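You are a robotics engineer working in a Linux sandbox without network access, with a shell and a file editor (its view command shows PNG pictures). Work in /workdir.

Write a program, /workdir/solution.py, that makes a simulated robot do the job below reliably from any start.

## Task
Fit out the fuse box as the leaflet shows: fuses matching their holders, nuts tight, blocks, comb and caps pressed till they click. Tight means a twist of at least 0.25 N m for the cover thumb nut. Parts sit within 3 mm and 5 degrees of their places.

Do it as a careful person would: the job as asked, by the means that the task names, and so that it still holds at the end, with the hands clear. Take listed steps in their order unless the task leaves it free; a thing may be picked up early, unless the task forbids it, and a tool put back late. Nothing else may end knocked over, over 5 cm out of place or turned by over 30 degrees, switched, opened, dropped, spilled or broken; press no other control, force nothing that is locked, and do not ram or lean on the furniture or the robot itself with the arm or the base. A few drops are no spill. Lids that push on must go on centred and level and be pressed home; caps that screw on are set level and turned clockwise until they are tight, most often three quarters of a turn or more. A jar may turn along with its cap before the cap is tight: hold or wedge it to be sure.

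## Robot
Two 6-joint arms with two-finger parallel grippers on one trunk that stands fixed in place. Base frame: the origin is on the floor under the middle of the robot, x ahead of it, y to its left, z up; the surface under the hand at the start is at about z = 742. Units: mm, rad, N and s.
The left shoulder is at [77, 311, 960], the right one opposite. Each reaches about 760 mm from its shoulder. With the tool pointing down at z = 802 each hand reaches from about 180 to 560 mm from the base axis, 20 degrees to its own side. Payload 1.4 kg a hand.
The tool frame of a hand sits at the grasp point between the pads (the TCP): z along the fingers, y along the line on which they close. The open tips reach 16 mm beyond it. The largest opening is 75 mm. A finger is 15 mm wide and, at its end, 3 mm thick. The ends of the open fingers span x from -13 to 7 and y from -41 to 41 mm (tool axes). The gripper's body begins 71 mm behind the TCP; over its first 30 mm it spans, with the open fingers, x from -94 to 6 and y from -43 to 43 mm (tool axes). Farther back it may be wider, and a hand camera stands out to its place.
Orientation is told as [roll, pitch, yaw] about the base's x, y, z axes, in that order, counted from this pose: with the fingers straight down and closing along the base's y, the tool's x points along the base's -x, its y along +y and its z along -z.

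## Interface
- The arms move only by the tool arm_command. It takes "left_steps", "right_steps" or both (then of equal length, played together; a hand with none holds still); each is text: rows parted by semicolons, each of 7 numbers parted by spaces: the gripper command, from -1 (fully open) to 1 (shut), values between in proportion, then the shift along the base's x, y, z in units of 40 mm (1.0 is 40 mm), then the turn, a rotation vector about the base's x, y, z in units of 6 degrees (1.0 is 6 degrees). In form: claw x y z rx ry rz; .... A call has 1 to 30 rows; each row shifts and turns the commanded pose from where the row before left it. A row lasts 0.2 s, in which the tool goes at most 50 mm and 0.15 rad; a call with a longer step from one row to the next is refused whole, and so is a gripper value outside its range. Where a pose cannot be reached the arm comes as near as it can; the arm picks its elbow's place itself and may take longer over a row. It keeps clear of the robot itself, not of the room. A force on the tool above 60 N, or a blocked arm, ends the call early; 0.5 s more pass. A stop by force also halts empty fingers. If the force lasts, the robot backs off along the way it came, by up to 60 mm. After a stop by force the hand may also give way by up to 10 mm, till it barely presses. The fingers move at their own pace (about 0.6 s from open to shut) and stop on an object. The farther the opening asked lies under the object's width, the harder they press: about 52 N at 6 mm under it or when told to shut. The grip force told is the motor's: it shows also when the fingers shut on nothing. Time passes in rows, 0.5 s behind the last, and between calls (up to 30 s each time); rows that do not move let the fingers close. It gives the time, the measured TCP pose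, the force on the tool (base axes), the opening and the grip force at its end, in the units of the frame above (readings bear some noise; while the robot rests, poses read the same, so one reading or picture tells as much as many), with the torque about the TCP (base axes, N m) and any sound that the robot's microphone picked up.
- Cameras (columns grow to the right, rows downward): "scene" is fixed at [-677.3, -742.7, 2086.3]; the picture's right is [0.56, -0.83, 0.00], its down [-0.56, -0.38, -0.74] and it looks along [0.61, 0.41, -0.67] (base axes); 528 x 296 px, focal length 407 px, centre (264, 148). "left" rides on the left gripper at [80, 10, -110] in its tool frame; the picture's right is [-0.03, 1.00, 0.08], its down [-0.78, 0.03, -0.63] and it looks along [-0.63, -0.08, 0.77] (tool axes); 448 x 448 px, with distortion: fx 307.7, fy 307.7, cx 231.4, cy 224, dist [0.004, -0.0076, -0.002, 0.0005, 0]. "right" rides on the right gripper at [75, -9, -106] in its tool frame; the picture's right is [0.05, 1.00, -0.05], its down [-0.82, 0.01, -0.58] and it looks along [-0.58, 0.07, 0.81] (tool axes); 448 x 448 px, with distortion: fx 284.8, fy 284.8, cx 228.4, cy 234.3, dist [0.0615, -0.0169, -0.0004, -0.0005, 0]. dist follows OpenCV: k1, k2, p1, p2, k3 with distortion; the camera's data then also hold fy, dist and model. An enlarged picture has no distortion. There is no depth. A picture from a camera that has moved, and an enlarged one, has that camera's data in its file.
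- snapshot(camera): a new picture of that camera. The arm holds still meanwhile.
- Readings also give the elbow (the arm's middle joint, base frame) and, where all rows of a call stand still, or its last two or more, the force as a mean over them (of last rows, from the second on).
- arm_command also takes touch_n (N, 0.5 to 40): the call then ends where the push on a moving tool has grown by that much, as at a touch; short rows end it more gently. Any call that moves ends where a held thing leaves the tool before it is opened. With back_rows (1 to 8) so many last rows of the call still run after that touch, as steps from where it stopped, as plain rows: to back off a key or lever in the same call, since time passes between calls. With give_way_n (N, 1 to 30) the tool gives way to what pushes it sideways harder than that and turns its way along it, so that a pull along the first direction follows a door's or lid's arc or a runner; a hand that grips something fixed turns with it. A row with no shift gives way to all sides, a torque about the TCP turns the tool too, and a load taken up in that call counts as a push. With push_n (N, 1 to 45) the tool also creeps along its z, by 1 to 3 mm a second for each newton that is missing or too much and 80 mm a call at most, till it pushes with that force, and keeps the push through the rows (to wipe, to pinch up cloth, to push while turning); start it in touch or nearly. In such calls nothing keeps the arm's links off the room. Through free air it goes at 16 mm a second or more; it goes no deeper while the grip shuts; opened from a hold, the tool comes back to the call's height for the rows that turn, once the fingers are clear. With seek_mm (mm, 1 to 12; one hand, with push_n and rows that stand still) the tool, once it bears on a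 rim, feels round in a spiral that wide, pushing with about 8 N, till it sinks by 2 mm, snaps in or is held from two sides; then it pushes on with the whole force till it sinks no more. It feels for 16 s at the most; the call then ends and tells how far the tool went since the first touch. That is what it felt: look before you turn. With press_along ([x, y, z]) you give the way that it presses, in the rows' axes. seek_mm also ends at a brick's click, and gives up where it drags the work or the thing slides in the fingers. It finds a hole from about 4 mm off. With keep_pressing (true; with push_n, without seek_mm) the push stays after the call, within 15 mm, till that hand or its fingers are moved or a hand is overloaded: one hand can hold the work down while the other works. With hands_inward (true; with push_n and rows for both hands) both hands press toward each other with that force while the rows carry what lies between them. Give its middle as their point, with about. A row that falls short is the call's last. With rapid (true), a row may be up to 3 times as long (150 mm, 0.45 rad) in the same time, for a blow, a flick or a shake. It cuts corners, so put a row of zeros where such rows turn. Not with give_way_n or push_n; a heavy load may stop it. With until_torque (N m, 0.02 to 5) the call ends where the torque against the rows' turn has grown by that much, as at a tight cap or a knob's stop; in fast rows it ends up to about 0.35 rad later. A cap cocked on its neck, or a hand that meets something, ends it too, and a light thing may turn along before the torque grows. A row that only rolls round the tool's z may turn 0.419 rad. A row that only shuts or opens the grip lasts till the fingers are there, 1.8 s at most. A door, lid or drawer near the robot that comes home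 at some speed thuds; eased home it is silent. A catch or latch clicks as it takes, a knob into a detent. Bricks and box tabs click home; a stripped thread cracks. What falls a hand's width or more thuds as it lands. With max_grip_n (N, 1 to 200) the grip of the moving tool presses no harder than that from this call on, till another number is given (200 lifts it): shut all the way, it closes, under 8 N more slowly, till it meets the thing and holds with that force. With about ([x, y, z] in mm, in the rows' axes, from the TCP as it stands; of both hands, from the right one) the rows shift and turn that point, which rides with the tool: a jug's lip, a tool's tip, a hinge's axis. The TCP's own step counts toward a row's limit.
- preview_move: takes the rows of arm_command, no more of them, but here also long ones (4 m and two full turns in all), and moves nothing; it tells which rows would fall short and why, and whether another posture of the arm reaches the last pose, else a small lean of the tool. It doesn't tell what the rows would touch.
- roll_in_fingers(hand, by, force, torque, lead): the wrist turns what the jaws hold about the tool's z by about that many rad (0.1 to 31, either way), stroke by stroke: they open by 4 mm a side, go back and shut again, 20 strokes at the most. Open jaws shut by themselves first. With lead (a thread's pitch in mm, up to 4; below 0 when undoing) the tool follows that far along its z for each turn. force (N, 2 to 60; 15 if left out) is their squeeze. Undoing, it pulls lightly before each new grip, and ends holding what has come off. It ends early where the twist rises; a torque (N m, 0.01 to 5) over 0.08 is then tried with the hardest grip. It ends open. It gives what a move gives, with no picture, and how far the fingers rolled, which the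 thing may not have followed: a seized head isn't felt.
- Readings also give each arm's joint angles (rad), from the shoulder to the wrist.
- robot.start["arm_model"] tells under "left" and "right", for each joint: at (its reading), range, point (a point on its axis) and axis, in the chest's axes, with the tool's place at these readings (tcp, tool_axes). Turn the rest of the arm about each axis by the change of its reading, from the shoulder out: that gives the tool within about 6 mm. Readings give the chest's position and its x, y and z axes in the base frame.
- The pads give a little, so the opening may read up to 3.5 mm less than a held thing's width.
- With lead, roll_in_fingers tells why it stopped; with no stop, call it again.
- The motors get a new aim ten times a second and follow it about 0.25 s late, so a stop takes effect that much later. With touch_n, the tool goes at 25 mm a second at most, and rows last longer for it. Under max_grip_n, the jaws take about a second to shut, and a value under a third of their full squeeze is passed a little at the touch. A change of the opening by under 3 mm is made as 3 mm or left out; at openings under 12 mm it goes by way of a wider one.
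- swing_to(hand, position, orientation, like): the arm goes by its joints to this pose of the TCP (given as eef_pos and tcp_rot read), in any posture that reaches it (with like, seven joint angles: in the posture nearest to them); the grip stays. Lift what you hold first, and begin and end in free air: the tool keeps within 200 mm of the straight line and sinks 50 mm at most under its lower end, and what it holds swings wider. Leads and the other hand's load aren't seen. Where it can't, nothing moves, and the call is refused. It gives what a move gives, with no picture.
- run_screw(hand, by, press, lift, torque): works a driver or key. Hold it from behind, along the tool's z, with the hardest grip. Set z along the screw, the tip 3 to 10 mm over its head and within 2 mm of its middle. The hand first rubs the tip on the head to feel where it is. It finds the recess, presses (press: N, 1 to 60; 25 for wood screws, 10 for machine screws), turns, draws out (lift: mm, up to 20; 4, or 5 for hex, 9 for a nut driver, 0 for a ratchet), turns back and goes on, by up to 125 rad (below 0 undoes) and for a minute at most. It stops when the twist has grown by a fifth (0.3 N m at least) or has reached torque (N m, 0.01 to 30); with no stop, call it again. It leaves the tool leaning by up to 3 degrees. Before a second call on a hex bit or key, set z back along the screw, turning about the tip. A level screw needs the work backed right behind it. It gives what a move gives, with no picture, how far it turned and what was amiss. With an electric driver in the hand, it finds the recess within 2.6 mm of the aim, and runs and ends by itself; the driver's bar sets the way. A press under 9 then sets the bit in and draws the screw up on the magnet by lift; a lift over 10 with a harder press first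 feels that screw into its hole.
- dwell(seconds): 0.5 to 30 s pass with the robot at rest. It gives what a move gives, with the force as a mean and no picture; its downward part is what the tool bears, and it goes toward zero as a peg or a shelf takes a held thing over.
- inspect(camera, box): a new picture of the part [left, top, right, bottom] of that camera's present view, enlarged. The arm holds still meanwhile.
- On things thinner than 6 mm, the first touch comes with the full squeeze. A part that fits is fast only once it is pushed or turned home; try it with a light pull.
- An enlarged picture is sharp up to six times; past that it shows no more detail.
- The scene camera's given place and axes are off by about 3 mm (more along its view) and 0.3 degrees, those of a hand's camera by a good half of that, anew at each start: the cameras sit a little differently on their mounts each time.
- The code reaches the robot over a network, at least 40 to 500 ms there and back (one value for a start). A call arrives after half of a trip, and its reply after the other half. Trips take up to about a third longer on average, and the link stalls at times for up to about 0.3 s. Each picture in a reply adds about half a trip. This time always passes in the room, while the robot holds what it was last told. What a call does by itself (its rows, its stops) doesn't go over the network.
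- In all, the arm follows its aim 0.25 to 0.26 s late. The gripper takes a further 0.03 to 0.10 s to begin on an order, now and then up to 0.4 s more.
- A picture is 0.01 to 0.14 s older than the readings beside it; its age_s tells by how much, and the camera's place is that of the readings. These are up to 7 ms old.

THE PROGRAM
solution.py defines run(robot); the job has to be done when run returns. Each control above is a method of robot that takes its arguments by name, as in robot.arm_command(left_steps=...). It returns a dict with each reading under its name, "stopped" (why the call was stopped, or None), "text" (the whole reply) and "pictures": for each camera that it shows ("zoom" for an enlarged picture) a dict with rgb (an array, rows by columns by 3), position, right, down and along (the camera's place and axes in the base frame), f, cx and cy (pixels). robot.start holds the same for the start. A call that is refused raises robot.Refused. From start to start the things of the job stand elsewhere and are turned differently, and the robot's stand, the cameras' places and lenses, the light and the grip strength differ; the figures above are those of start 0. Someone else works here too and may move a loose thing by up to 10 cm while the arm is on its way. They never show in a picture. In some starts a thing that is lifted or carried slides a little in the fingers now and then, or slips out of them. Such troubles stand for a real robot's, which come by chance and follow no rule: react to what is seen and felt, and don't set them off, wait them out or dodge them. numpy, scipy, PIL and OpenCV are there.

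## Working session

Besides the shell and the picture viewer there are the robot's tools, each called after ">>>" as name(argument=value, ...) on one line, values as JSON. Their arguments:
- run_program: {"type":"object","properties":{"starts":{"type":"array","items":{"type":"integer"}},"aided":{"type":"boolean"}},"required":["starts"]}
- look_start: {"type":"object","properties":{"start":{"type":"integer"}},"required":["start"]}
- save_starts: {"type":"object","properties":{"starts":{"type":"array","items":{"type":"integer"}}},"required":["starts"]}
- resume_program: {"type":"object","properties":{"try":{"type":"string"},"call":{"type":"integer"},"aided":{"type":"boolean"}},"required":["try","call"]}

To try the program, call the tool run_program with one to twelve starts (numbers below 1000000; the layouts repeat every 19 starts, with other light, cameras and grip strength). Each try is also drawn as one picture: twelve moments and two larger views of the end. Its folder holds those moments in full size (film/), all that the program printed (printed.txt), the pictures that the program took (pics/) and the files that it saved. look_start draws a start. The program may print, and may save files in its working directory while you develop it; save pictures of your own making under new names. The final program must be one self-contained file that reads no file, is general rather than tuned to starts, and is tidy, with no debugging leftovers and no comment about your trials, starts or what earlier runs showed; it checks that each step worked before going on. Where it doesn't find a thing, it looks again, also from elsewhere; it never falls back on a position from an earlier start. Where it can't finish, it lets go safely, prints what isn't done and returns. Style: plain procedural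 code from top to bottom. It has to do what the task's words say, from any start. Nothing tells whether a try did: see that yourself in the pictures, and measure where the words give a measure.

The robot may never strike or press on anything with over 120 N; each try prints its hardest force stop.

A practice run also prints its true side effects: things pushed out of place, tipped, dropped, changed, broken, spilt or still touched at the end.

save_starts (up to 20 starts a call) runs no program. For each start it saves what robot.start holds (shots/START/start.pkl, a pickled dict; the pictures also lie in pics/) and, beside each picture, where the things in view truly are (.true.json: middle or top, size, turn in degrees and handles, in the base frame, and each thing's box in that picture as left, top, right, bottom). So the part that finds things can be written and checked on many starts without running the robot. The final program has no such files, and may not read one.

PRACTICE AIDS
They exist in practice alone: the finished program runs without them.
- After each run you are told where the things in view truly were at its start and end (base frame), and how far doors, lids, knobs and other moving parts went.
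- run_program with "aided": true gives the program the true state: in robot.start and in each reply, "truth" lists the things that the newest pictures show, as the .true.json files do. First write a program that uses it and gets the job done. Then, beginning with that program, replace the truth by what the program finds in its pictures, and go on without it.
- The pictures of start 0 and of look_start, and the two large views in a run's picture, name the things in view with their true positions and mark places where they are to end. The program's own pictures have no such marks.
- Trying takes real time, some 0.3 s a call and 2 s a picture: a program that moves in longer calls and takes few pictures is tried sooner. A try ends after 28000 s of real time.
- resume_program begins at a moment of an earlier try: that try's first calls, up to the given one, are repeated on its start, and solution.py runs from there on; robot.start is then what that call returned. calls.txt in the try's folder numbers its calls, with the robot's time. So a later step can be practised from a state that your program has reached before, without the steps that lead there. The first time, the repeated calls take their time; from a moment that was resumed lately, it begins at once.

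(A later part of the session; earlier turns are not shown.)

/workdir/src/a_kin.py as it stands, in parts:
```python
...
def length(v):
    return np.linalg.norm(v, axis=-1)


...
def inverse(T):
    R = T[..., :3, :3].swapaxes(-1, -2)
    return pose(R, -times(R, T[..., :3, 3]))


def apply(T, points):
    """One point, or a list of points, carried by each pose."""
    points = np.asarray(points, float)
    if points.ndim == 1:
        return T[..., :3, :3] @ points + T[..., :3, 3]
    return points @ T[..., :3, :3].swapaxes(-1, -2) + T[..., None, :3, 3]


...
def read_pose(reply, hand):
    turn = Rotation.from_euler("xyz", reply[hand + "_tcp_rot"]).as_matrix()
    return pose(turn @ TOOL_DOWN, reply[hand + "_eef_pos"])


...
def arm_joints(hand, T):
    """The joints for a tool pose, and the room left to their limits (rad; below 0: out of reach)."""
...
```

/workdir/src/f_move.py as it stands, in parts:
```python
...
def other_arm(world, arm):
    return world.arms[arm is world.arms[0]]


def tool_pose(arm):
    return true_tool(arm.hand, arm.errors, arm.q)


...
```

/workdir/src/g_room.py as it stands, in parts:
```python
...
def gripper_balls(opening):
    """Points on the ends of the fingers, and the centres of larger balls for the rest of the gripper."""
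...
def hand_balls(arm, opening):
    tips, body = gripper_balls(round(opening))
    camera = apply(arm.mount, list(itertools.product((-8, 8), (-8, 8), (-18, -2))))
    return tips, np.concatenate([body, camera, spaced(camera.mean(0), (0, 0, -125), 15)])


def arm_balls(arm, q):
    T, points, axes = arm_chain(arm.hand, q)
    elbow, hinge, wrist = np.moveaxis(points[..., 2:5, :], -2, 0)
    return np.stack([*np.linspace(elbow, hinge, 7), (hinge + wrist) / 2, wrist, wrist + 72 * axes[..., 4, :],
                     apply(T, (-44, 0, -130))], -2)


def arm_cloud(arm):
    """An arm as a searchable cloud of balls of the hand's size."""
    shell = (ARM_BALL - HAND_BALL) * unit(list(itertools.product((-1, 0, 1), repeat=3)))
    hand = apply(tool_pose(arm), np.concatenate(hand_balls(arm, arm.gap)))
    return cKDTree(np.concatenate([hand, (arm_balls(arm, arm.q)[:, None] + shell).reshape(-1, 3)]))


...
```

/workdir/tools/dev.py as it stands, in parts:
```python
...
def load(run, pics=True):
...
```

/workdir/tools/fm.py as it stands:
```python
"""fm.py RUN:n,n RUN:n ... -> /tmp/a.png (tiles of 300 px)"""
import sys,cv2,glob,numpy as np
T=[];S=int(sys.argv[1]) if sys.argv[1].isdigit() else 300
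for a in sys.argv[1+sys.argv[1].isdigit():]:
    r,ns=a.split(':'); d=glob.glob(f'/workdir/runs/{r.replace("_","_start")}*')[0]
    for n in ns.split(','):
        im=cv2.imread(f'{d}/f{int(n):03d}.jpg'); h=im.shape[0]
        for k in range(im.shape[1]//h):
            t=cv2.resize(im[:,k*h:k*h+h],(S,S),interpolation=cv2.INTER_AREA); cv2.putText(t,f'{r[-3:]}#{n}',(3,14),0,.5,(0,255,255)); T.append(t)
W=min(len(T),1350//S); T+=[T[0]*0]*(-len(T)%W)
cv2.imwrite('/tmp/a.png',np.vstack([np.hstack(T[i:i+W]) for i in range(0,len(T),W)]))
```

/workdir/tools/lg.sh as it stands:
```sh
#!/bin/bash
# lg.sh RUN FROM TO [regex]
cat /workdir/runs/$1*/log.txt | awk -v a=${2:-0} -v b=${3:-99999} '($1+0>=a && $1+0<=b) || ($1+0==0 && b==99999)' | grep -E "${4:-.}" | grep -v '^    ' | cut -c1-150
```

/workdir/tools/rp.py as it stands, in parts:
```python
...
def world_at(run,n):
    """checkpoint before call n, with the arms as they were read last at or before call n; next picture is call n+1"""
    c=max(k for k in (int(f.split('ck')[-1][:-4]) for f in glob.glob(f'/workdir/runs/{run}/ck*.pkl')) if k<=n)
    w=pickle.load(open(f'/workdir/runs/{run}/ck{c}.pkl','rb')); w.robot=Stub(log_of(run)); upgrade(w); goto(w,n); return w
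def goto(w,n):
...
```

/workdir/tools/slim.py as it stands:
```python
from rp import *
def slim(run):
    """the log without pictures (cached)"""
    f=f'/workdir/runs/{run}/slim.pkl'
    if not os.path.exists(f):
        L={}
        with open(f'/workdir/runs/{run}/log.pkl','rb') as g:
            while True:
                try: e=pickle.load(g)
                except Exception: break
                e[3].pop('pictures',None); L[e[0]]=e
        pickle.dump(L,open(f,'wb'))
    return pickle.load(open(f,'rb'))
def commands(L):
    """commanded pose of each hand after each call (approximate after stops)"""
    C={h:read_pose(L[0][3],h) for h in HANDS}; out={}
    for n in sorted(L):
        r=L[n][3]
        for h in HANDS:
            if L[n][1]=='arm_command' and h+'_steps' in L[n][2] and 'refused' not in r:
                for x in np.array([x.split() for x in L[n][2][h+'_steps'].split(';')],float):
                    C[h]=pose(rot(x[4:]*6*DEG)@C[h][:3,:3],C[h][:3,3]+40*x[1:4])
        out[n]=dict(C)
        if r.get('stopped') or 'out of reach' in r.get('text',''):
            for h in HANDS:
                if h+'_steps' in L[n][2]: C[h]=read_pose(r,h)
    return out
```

View /tmp/a.png

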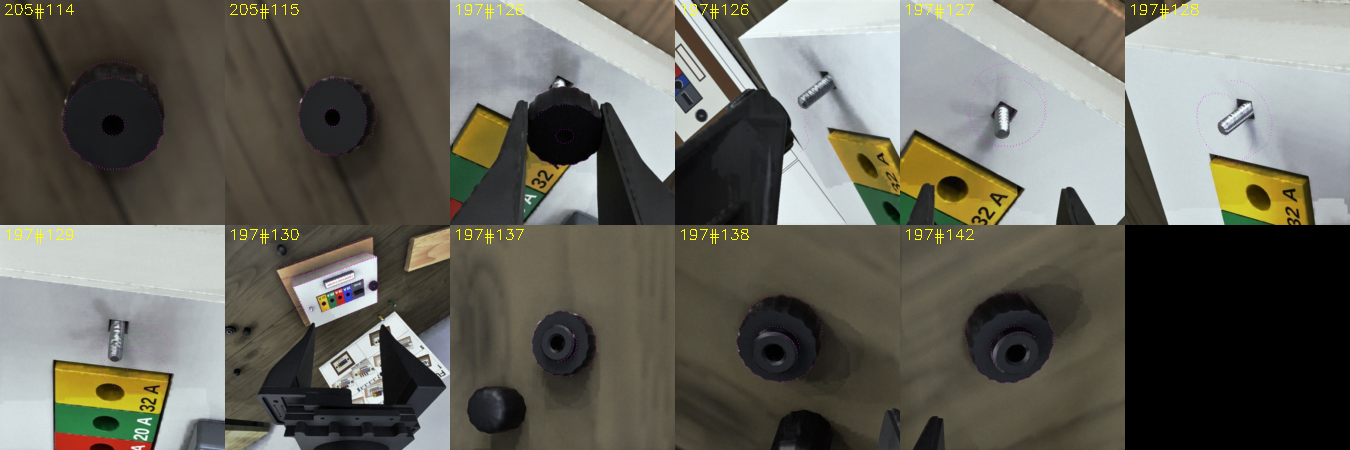

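```bash
cd /workdir && tools/lg.sh 039_start207 1020 1096 'LEG|exam|closed|hand|>>' | cut -c1-120; tools/lg.sh 039_start197 690 708 'LEG|exam|closed' | cut -c1-120; tools/lg.sh 039_start204 622 641 'LEG|exam|closed|pins' | cut -c1-120; cat > /tmp/b.py <<'E'
import sys; sys.path[:0]=['/workdir/tools']
from slim import *
import re
L=slim('039_start197')
for n in (704,705,706): r=L[n][3]; print(r['left_contact_force'],r['left_finger_gap'],arm_joints('left',read_pose(r,'left'))[0])
D={}
for f in glob.glob('/workdir/runs/039*/log.txt'):
    for l in open(f):
        if ' examine ' in l and float(l.split()[3])>.42 and int(l.split()[0])>200: D.setdefault(l.split()[1][-3:],[]).append((float(l.split()[3]),float(re.findall(r'(\S+)\] #',l)[0])))
for k,v in D.items(): v=np.array(v); print(k,len(v),np.percentile(v[:,0],[3,10,50]),np.percentile(v[:,1],[10,50,90]))
E
python3 /tmp/b.py; grep -h 'would meet' runs/039*/log.txt | cut -c1-7,66-200
```

```text
1024  >> heard: snap 
1027 cove LEG right 9.5 table 30.0 37.0 [682 -355] 
1030 cove examine .85 [682 -355 760] [-0.8 -1.4 0.4] #123
1039 cove closed 35.8 37.0 [-0.0 -0.3 -0.3 -2.6 0.5 -1.5] 
1041 cove in hand .85 [-0.0 2.7 -0.1 -1.7 0.1 -2.6] #124
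1042  >> stopped in row 5 (right hand): the held thing left the tool; the commanded pose is now the measured one 
1043  TROUBLE stopped in row 5 (right hand): the held thing left the tool; the commanded pose is now the measured one @ 
1056 cove examine .71 [659 -408 760] [0.4 2.0 -0.0] #126
1056 cove LEG right 9.6 table 30.0 37.0 [660 -406] 
1059 cove examine .80 [660 -406 760] [-0.6 -1.3 -0.4] #127
1066 cove closed 35.8 37.0 [0.0 0.0 0.0 -1.6 -0.3 -1.7] 
1068 cove in hand .73 [0.0 0.1 0.0 0.4 0.2 0.4] #128
1073 cove in hand .48 [0.0 0.1 0.0 -0.0 -0.1 -0.1] #129
1083 cove examine .66 [330 162 760] [1.1 -0.5 1.5] #130
1083 cove LEG left .36 seat 10.0 14.1 [331 161] 
1088 cove examine .67 [331 161 760] [-0.9 -0.0 1.2] #131
1093 cove closed .00 14.1 [0.1 0.1 -0.1 1.0 0.4 0.6] 
1093  TROUBLE the fingers closed to 0.0 mm, not on the cover @ fit_part deliver pick_up close_on 
697 comb LEG left 4.6 hand 15.0 5.5 [392 418] 
700 comb examine .84 [392 418 741] [1.3 0.2 -1.6] #89
631 comb LEG left 6.2 hand 20.0 5.9 [375 454] 
634 comb examine .85 [375 454 734] [-0.6 -2.3 0.5] #77
640 comb closed 9.2 5.9 [-0.1 -0.1 0.0 -0.1 0.3 -0.1] 
640  TROUBLE the fingers closed to 9.2 mm, not on the comb @ fit_part deliver pick_up close_on 
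[-1.2, 0.5, 2.8] 12.8 [0.39 0.64 1.94 0.29 0.1  0.37]
[-0.9, 0.0, 0.1] 7.7 [0.39 0.63 1.93 0.3  0.1  0.37]
[-1.6, -0.8, 1.6] 7.7 [0.39 0.63 1.93 0.3  0.1  0.37]
omb 45 [0.66 0.68 0.81] [-0.9   0.    0.76]
sol 18 [0.73 0.79 0.89] [-1.03 -0.4   0.59]
old 131 [0.75 0.79 0.89] [-1.  -0.3  0.8]
ove 19 [0.67 0.69 0.8 ] [-0.46  0.3   1.22]
nut 300 [0.45 0.46 0.6 ] [-1.8 -1.3 -0.6]
use 15 [0.67 0.7  0.75] [-0.76  0.2   0.6 ]
cap 15 [0.8  0.81 0.92] [-0.2   0.1   1.02]
1996  >: row 21 (row 21: the arm would meet the other arm; short by 28.0 mm and 0.035 rad) 
2048  >: row 21 (row 21: the arm would meet the other arm; short by 25.0 mm and 0.017 rad) 
967  >>: row 3 (row 3: the arm would meet the other arm; short by 10.0 mm and 0.105 rad) 
```

```bash
cd /workdir && python3 tools/fm.py 330 039_207:123,131 039_197:89 039_204:77; cat > /tmp/b.py <<'E'
import sys; sys.path[:0]=['/workdir/tools']
from slim import *
L=slim('039_start197')
w=pickle.load(open('/workdir/runs/039_start197/ck697.pkl','rb')); a=w.arms[0]
for n in (702,703,704,705): r=L[n][3]; a.q=arm_joints('left',read_pose(r,'left'))[0]; print(n,r['left_contact_force'],r['left_finger_gap'],apply(tool_pose(a),gripper_balls(12)[0])[:,2].min()-w.table_z,r['stopped'] and 'stop')
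for run,n,row in (('039_start203',1996,21),('039_start203',2048,21),('039_start206',967,3)):
    L=slim(run); C=commands(L); c=max(k for k in (int(f.split('ck')[-1][:-4]) for f in glob.glob(f'/workdir/runs/{run}/ck*.pkl')) if k<=n)
    w=pickle.load(open(f'/workdir/runs/{run}/ck{c}.pkl','rb')); h=[h for h in HANDS if h+'_steps' in L[n][2]][0]; a=w.arms[HANDS.index(h)]; o=other_arm(w,a)
    for b in w.arms: b.q=arm_joints(b.hand,read_pose(L[n+1][3],b.hand))[0]; b.gap=L[n][3][b.hand+'_finger_gap']
    cl=arm_cloud(o); tips,body=hand_balls(a,75); T=tool_pose(a)
    d=[cl.query(x)[0] for x in (apply(T,tips),apply(T,body),arm_balls(a,a.q))]
    print(n,h,'rows',len(L[n][2][h+'_steps'].split(';')),[(round(x.min()-r-11),int(x.argmin()),len(x)) for x,r in zip(d,(11,11,45))],a.q,o.q)
    A,B=arm_balls(a,a.q),arm_balls(o,o.q); M=length(A[:,None]-B); print('  arm-arm',M.min().round(),np.unravel_index(M.argmin(),M.shape),'other tool in mine',apply(inverse(T),tool_pose(o)[:3,3]),'mine in other',apply(inverse(tool_pose(o)),T[:3,3]))
E
python3 /tmp/b.py
```

```text
702 [-1.9, -0.1, 0.0] 12.8 14.6179541032501 None
703 [-4.5, -1.3, 2.1] 12.8 3.774213696333277 None
704 [-1.2, 0.5, 2.8] 12.8 2.5613372458000185 None
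705 [-0.9, 0.0, 0.1] 7.7 7.015003977029664 stop
1996 left rows 26 [(41, 103, 132), (35, 25, 163), (50, 9, 11)] [-1.05  0.14  1.81  0.62  0.89  1.43] [ 0.51  1.07  0.68  1.32  0.12 -1.94]
  arm-arm 138.0 (np.int64(9), np.int64(1)) other tool in mine [ 33.01  29.28 189.11] mine in other [  24.83 -135.05 -137.3 ]
2048 left rows 26 [(44, 103, 132), (38, 47, 163), (48, 9, 11)] [-1.05  0.13  1.84  0.58  0.9   1.43] [ 0.51  1.06  0.69  1.32  0.12 -1.94]
  arm-arm 136.0 (np.int64(9), np.int64(1)) other tool in mine [ 26.24  27.88 184.93] mine in other [  22.23 -135.14 -130.03]
967 right rows 6 [(46, 7, 132), (65, 9, 163), (26, 9, 11)] [ 1.26  0.79  1.26  0.56 -0.97 -1.77] [-0.16  0.72  1.39  1.03 -0.5  -1.49]
  arm-arm 111.0 (np.int64(9), np.int64(0)) other tool in mine [-15.41   8.31 140.22] mine in other [ -30.21 -131.41  -42.28]
```

View /tmp/a.png

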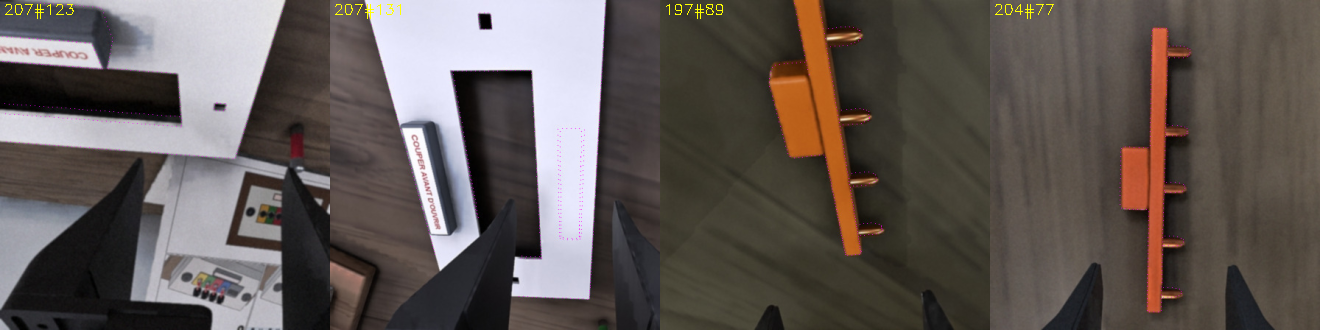

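```bash
cd /workdir; wc -l src/*.py tools/*.py
```

```text
   182 src/a_kin.py
   149 src/b_shapes.py
   181 src/c_fit.py
   163 src/d_find.py
   171 src/e_calib.py
   153 src/f_move.py
   182 src/g_room.py
   177 src/h_survey.py
   204 src/i_plan.py
   154 src/j_hands.py
   224 src/k_mount.py
   185 src/l_job.py
   101 tools/ba.py
    52 tools/dev.py
    15 tools/dev_solution.py
    29 tools/dry.py
    15 tools/ed.py
    67 tools/ex.py
    11 tools/fm.py
    24 tools/held.py
    39 tools/kin1.py
    56 tools/lib.py
    12 tools/mkw.py
    15 tools/mont.py
    13 tools/off.py
    13 tools/plan_view.py
    49 tools/pshapes.py
    26 tools/rp.py
    27 tools/slim.py
    52 tools/survey0.py
    67 tools/sv.py
    13 tools/t_cal.py
    22 tools/t_cal2.py
    18 tools/t_find.py
    21 tools/t_lag.py
    23 tools/t_seat.py
    11 tools/x1.py
  2916 total
```

```bash
cd /workdir; cat src/k_mount.py
```

```text
# ---------------------------------------------------------------------------
# Seating a part, with the other hand's camera watching from the side
# ---------------------------------------------------------------------------
# A part that sinks to within this height of its seat under a light push has found its way in
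ENTERED = {"isolator": 6.5, "holder": 6.5, "comb": 7, "cover": 3, "nut": 10, "fuse": 12, "cap": 10}
# Where a part is aimed, try after try, from where its seat is seen
AIMS = np.array([(0, 0, 0), (0, 0, 0), (0.9, 0, 0), (0, 0.9, 0), (-0.9, 0, 0), (0, -0.9, 0), (0, 0, 0)])
STROKE_STEP = 7.5 * DEG


def assembly(world):
    """The box and all that is seated in it, as the solids of one body. The cover has play, so it counts for less."""
    return solids_of(world.box) + [solid(apply(t.seat, s.corners), s.paint, s.trust * (0.3 if t.kind == "cover" else 1))
                                   for t in world.things if t.seat is not None for s in solids_of(t)]


def note_box(world, T):
    world.box.T = laid_flat(world, world.box, T)
    for thing in world.things:
        if thing.seat is not None:
            thing.T = world.box.T @ thing.seat


def find_box(world):
    """See where the box stands, though it may have been moved by a hand's width."""
    box, arm, solids = world.box, nearest_arm(world, centre_of(world.box)), assembly(world)
    moves = np.array(list(itertools.product(range(-120, 121, 12), range(-120, 121, 12), [0], range(-35, 36, 7))))
    poses, probes = box.T @ pose(rot(EZ, moves[:, 3] * DEG), moves[:, :3]), colour_probes("box", box.colour, box.size, 0)
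    for direction in ((-0.6, 0, 1), (-0.6, SIDE[arm.hand], 1), (-1.5, 0, 1)):
        look_from(world, arm, [centre_of(box)], direction, 360, box)
        look = with_tints([picture(world, arm)])
        guesses = [box.T, *poses[np.argsort(-colour_scores(look[0], probes, poses)[0])[:8]]]
        fits = [fit_edges(look, solids, T, bodies_of(world, box), (0.1, 0.1, 5, 15, 15, 0.5), (12, 6, 3, 2)) for T in guesses]
        best = max(fits, key=lambda fit: fit.support)
        log(box, 'found', best.support, difference(box.T, best.T)[2:] / (DEG, 1, 1, 1), draw=(look, solids, best.T))
        if best.support > 0.5:
            return note_box(world, best.T)
    raise Trouble("not found: box")


def watch(world, arm, thing, seat):
    """Bring the other hand's camera to where it sees the part and its seat from another side than this hand's does."""
    observer = other_arm(world, arm)
    outline = outline_points(thing)
    outline = outline[outline[:, 2] < 12]
    points = np.concatenate([apply(T, outline[::len(outline) // 12]) for T in (thing.T, world.box.T @ seat)])
    own = unit(true_camera(arm, arm.errors, arm.q)[:3, 3] - points.mean(0))

    def dislike(directions):
        return 1.5 * (unit(directions[:, :2]) @ unit(own[:2])) ** 2 + 4 * (directions[:, 2] - 0.55) ** 2

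    observer.opening = FULL_OPENING
    travel(world, observer, viewpoint(world, observer, points, dislike, 300 if thing.kind == "cover" else 220, thing))


def measure(world, arms, thing, spread):
    """The box's pose and the part's as the first arm has them. Each camera takes its bearings from the box."""
    fixed, solids, points = assembly(world), solids_of(thing), corners_at(thing, thing.T)
    views, boxes = [], []
    for arm in arms:
        wide = close_up(world, arm, corners_at(world.box, world.box.T))
        views.append(close_up(world, arm, [*points, *(points - 15 * EZ)], 20 if thing.kind in ROUND else 15))
        boxes.append(fit_widely([wide, views[-1]], fixed, world.box.T, [(solids, thing.T)], (0.3, 0.3, 0.8, 3, 3, 1.5), (5, 2.5, 1.2)))
        views[-1].camera = boxes[0].T @ inverse(boxes[-1].T) @ wide.camera
        views[-1].hiding = [(fixed, boxes[0].T)]  # dev
    part = fit_widely(views, solids, thing.T, [(fixed, boxes[0].T)], spread, (5, 2.5, 1.2, 0.8), tool_pose(arms[0]))
    log(thing, 'measure', *[b.support for b in boxes], *[difference(world.box.T, b.T)[2:] / (DEG, 1, 1, 1) for b in boxes], part.support, difference(thing.T, part.T) / (DEG, DEG, DEG, 1, 1, 1), draw=(views, solids, part.T))
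    if max(box.support for box in boxes) < 0.35:
        raise Trouble("the box is not where it was")
    note_box(world, max(boxes, key=lambda box: box.support * box.seen).T)
    return boxes[0].T, part


def line_up(world, arms, seat, height):
    """Bring the held part this high over its seat, as seen. Returns the tool's pose with the part on the seat."""
    arm, thing = arms[0], arms[0].held
    corners, tolerance = corners_of(solids_of(thing)), 0.65 if thing.kind in ROUND else 1.1
    foot = corners[corners[:, 2] < 12] * (thing.kind not in ROUND)
    for rounds_left in (3, 2, 1, 0):
        box, part = measure(world, arms, thing, IN_HAND_SPREAD)
        arm.grasp = inverse(part.T) @ tool_pose(arm)
        T = box @ seat @ arm.grasp
        off = apply(part.T, foot) - apply(box @ seat, foot + height * EZ)
        log(thing, 'off', difference(box @ seat, part.T) / (DEG, DEG, DEG, 1, 1, 1), world.settled[-1], true_off(world, thing, seat))
        if length(off * (1, 1, 0.3)).max() < tolerance and part.T[:3, 2] @ box[:3, 2] > math.cos(2 * DEG) or not rounds_left:
            return T
        settle(world, arm, shift(height * box[:3, 2]) @ T, 0.7 * tolerance, 8, inverse(arm.grasp)[:3, 3])


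def height_over(arm, T):
    return apply(tool_pose(arm), PAD_Z * EZ)[2] - apply(T, PAD_Z * EZ)[2]


def bear_down(world, arm, T, force):
    steer(world, arm, [T], 0.2, force, still=2)


def lower(world, arm, T):
    """Lower the hand towards T till it bears lightly on something. Returns the height that is left."""
    for height in spaced(height_over(arm, T), 0, 5)[1:]:
        steer(world, arm, [shift(height * EZ) @ T], 0.06)
        log(None, 'step', (apply(tool_pose(arm), PAD_Z * EZ) - apply(T, PAD_Z * EZ)) @ world.box.T[:3, :3], height)
        if height_over(arm, T) < height + 2.5:
            arm.bias = arm.bias + 0.4 * (joints_for(arm, shift(height_over(arm, T) * EZ) @ T)[0] - arm.q)
        else:
            bear_down(world, arm, shift(height * EZ) @ T, 3)
            if height_over(arm, T) > height + 2.5:
                break
    log(arm.held, 'lowered', (apply(tool_pose(arm), PAD_Z * EZ) - apply(T, PAD_Z * EZ)) @ world.box.T[:3, :3], arm.force)
    return height_over(arm, T)


def press(world, arm):
    """Push the held part down harder and harder till it clicks."""
    T = tool_pose(arm)
    for force in (10, 18, 26, 34, 41, 47, 52):
        if not arm.held.fast:
            bear_down(world, arm, T, force)
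            log(None, 'press', force, (tool_pose(arm)[:3, 3] - T[:3, 3]) @ world.box.T[:3, :3], arm.force, arm.gap)
    bear_down(world, arm, T, 2)
    return arm.held.fast


def longest_stroke(world, arm, nut):
    """The longest run of poses, clockwise and in the nut's frame, in which this arm can hold the nut."""
    grips = grips_of("nut", nut.size)
    poses = spin(EZ, -STROKE_STEP * np.arange(100)) @ grips.T[(grips.cost == 0) & (grips.T[:, 2, 2] < -0.7), None]
    q, room = joints_for(arm, nut.T @ poses)
    free = (room > 0.1) & (clearance(arm, q, grips.width[0] + 10, surroundings(world, nut)) > 0)
    runs = ndimage.find_objects(ndimage.label(free, np.outer((0, 1, 0), (1, 1, 1)))[0])
    return max((poses[run][0] for run in runs), key=lambda stroke: -stroke[:, 2, 2].sum(), default=[])


def tighten(world, nut, seat):
    """Run a nut down its stud with a grip that slips once it is down, then pull it tight with the hardest grip.
    The hand bears down on the nut meanwhile, which keeps the box from turning along."""
    nut.T = world.box.T @ seat
    arm, stroke = max(((arm, longest_stroke(world, arm, nut)) for arm in world.arms), key=lambda option: len(option[1]))
    if len(stroke) < 6:
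        raise Trouble("no hand has room to turn the nut")
    log(nut, 'stroke', arm.hand, len(stroke) * STROKE_STEP / DEG, math.acos(min(1, -stroke[0, 2, 2])) / DEG)
    arm.opening, twists = 40, [0] * 10
    come_over(world, arm, nut.T @ stroke[0], 20)
    path = measure(world, [arm], nut, [1] * 6)[0] @ seat @ stroke
    settle(world, arm, shift(20 * EZ) @ path[0], 1.2)
    for turns in np.arange(0, 14, len(stroke) * STROKE_STEP / (2 * math.pi)):
        snug = turns > 9 or max(twists[-6:]) > 0.17
        settle(world, arm, path[0], 1.5, 3)
        set_opening(world, arm, 0, max_grip_n=200 if snug else 25)
        if arm.gap < 20:
            raise Trouble("the nut is not on its stud")
        for steps in np.array_split(range(len(path)), len(path) if snug else 3):
            steer(world, arm, path[steps], 1, 18 if snug else 10, still=2)
            twists.append(arm.torque[2])
            nut.fast = snug and (twists[-1] > 0.46 or np.mean(twists[-10:]) > 0.24)
            if nut.fast or not snug and twists[-1] > 0.17:
                break
        log(nut, 'twists', turns, 100 * np.array(twists[-(steps[-1] + 1 if snug else 3):]), true_off(world, nut, seat))
        steer(world, arm, path[steps[-1:]])
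        let_go(world, arm, 10)
        if nut.fast:
            withdraw(world, arm)
            return arm
        steer(world, arm, path[steps[-1]::-1], 1)
    raise Trouble("the nut does not get tight")


def mount(world, arm, seat):
    thing, observer = arm.held, other_arm(world, arm)
    height = STRAIGHT[thing.kind] * world.size
    beside = shift(4 * (thing.kind == "holder") * EX) @ seat
    come_over(world, arm, world.box.T @ beside @ arm.grasp, height)
    box, part = measure(world, [arm], thing, IN_HAND_SPREAD)
    arm.grasp = inverse(part.T) @ tool_pose(arm)
    steer(world, arm, way_up(world, arm, box @ beside @ arm.grasp, height + 4)[:0:-1])
    world.seating = thing
    for aim in AIMS:
        watch(world, arm, thing, seat)
        T = line_up(world, [arm, observer], shift(aim) @ seat, height)
        if lower(world, arm, T) < ENTERED[thing.kind] * world.size or thing.fast:
            park(world, observer)
            if thing.kind not in CLICKING or press(world, arm):
                break
        log(thing, 'MISS', true_off(world, thing, seat))
        steer(world, arm, [shift(height * EZ) @ T])
    else:
        raise Trouble(f"the {name_of(thing)} does not go home")
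    let_go(world, arm, 4 if thing.kind == "comb" else 7)
    world.seating, thing.T = None, world.box.T @ seat
    withdraw(world, arm)
    secure(world, arm, thing, seat)


def check_seat(world, arm, thing, seat, most_height):
    """See that a part stands square on its seat, and no higher over it than this. In doubt, look from elsewhere too."""
    best = Record(T=None, support=0.45)
    for direction in (None, (-1, 0, 0.8), (-0.5, SIDE[arm.hand], 0.8)):
        thing.T = world.box.T @ seat @ shift((most_height - 2.5) / 2 * EZ)
        if direction:
            look_from(world, arm, corners_at(thing, thing.T), direction, 220, thing)
        box, part = measure(world, [arm], thing, [2] * 6)
        off = difference(box @ seat, part.T)
        log(thing, 'SEATED?', part.support, off / (DEG, DEG, DEG, 1, 1, 1))
        if part.support > 0.4 and length(off[3:5]) < 2.7 and off[5] < most_height and length(off[:2]) < 5 * DEG:
            return
        best = max(best, part, key=lambda fit: fit.support)
    thing.T, thing.fast = best.T, False
    raise Trouble(f"the {name_of(thing)} is not on its seat")


def secure(world, arm, thing, seat):
    """Make sure that a part which was let go on its seat is there and fast."""
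    if thing.kind == "nut" and not thing.fast:
        check_seat(world, arm, thing, seat, ENTERED[thing.kind])
        arm = tighten(world, thing, seat)
    if not (thing.kind in CLICKING and thing.fast):
        check_seat(world, arm, thing, seat, 2.5)
        if thing.kind in CLICKING:
            raise Trouble(f"the {name_of(thing)} did not click")
    thing.seat = seat
    log(thing, 'DONE', true_off(world, thing, seat))
    note_box(world, world.box.T)
```

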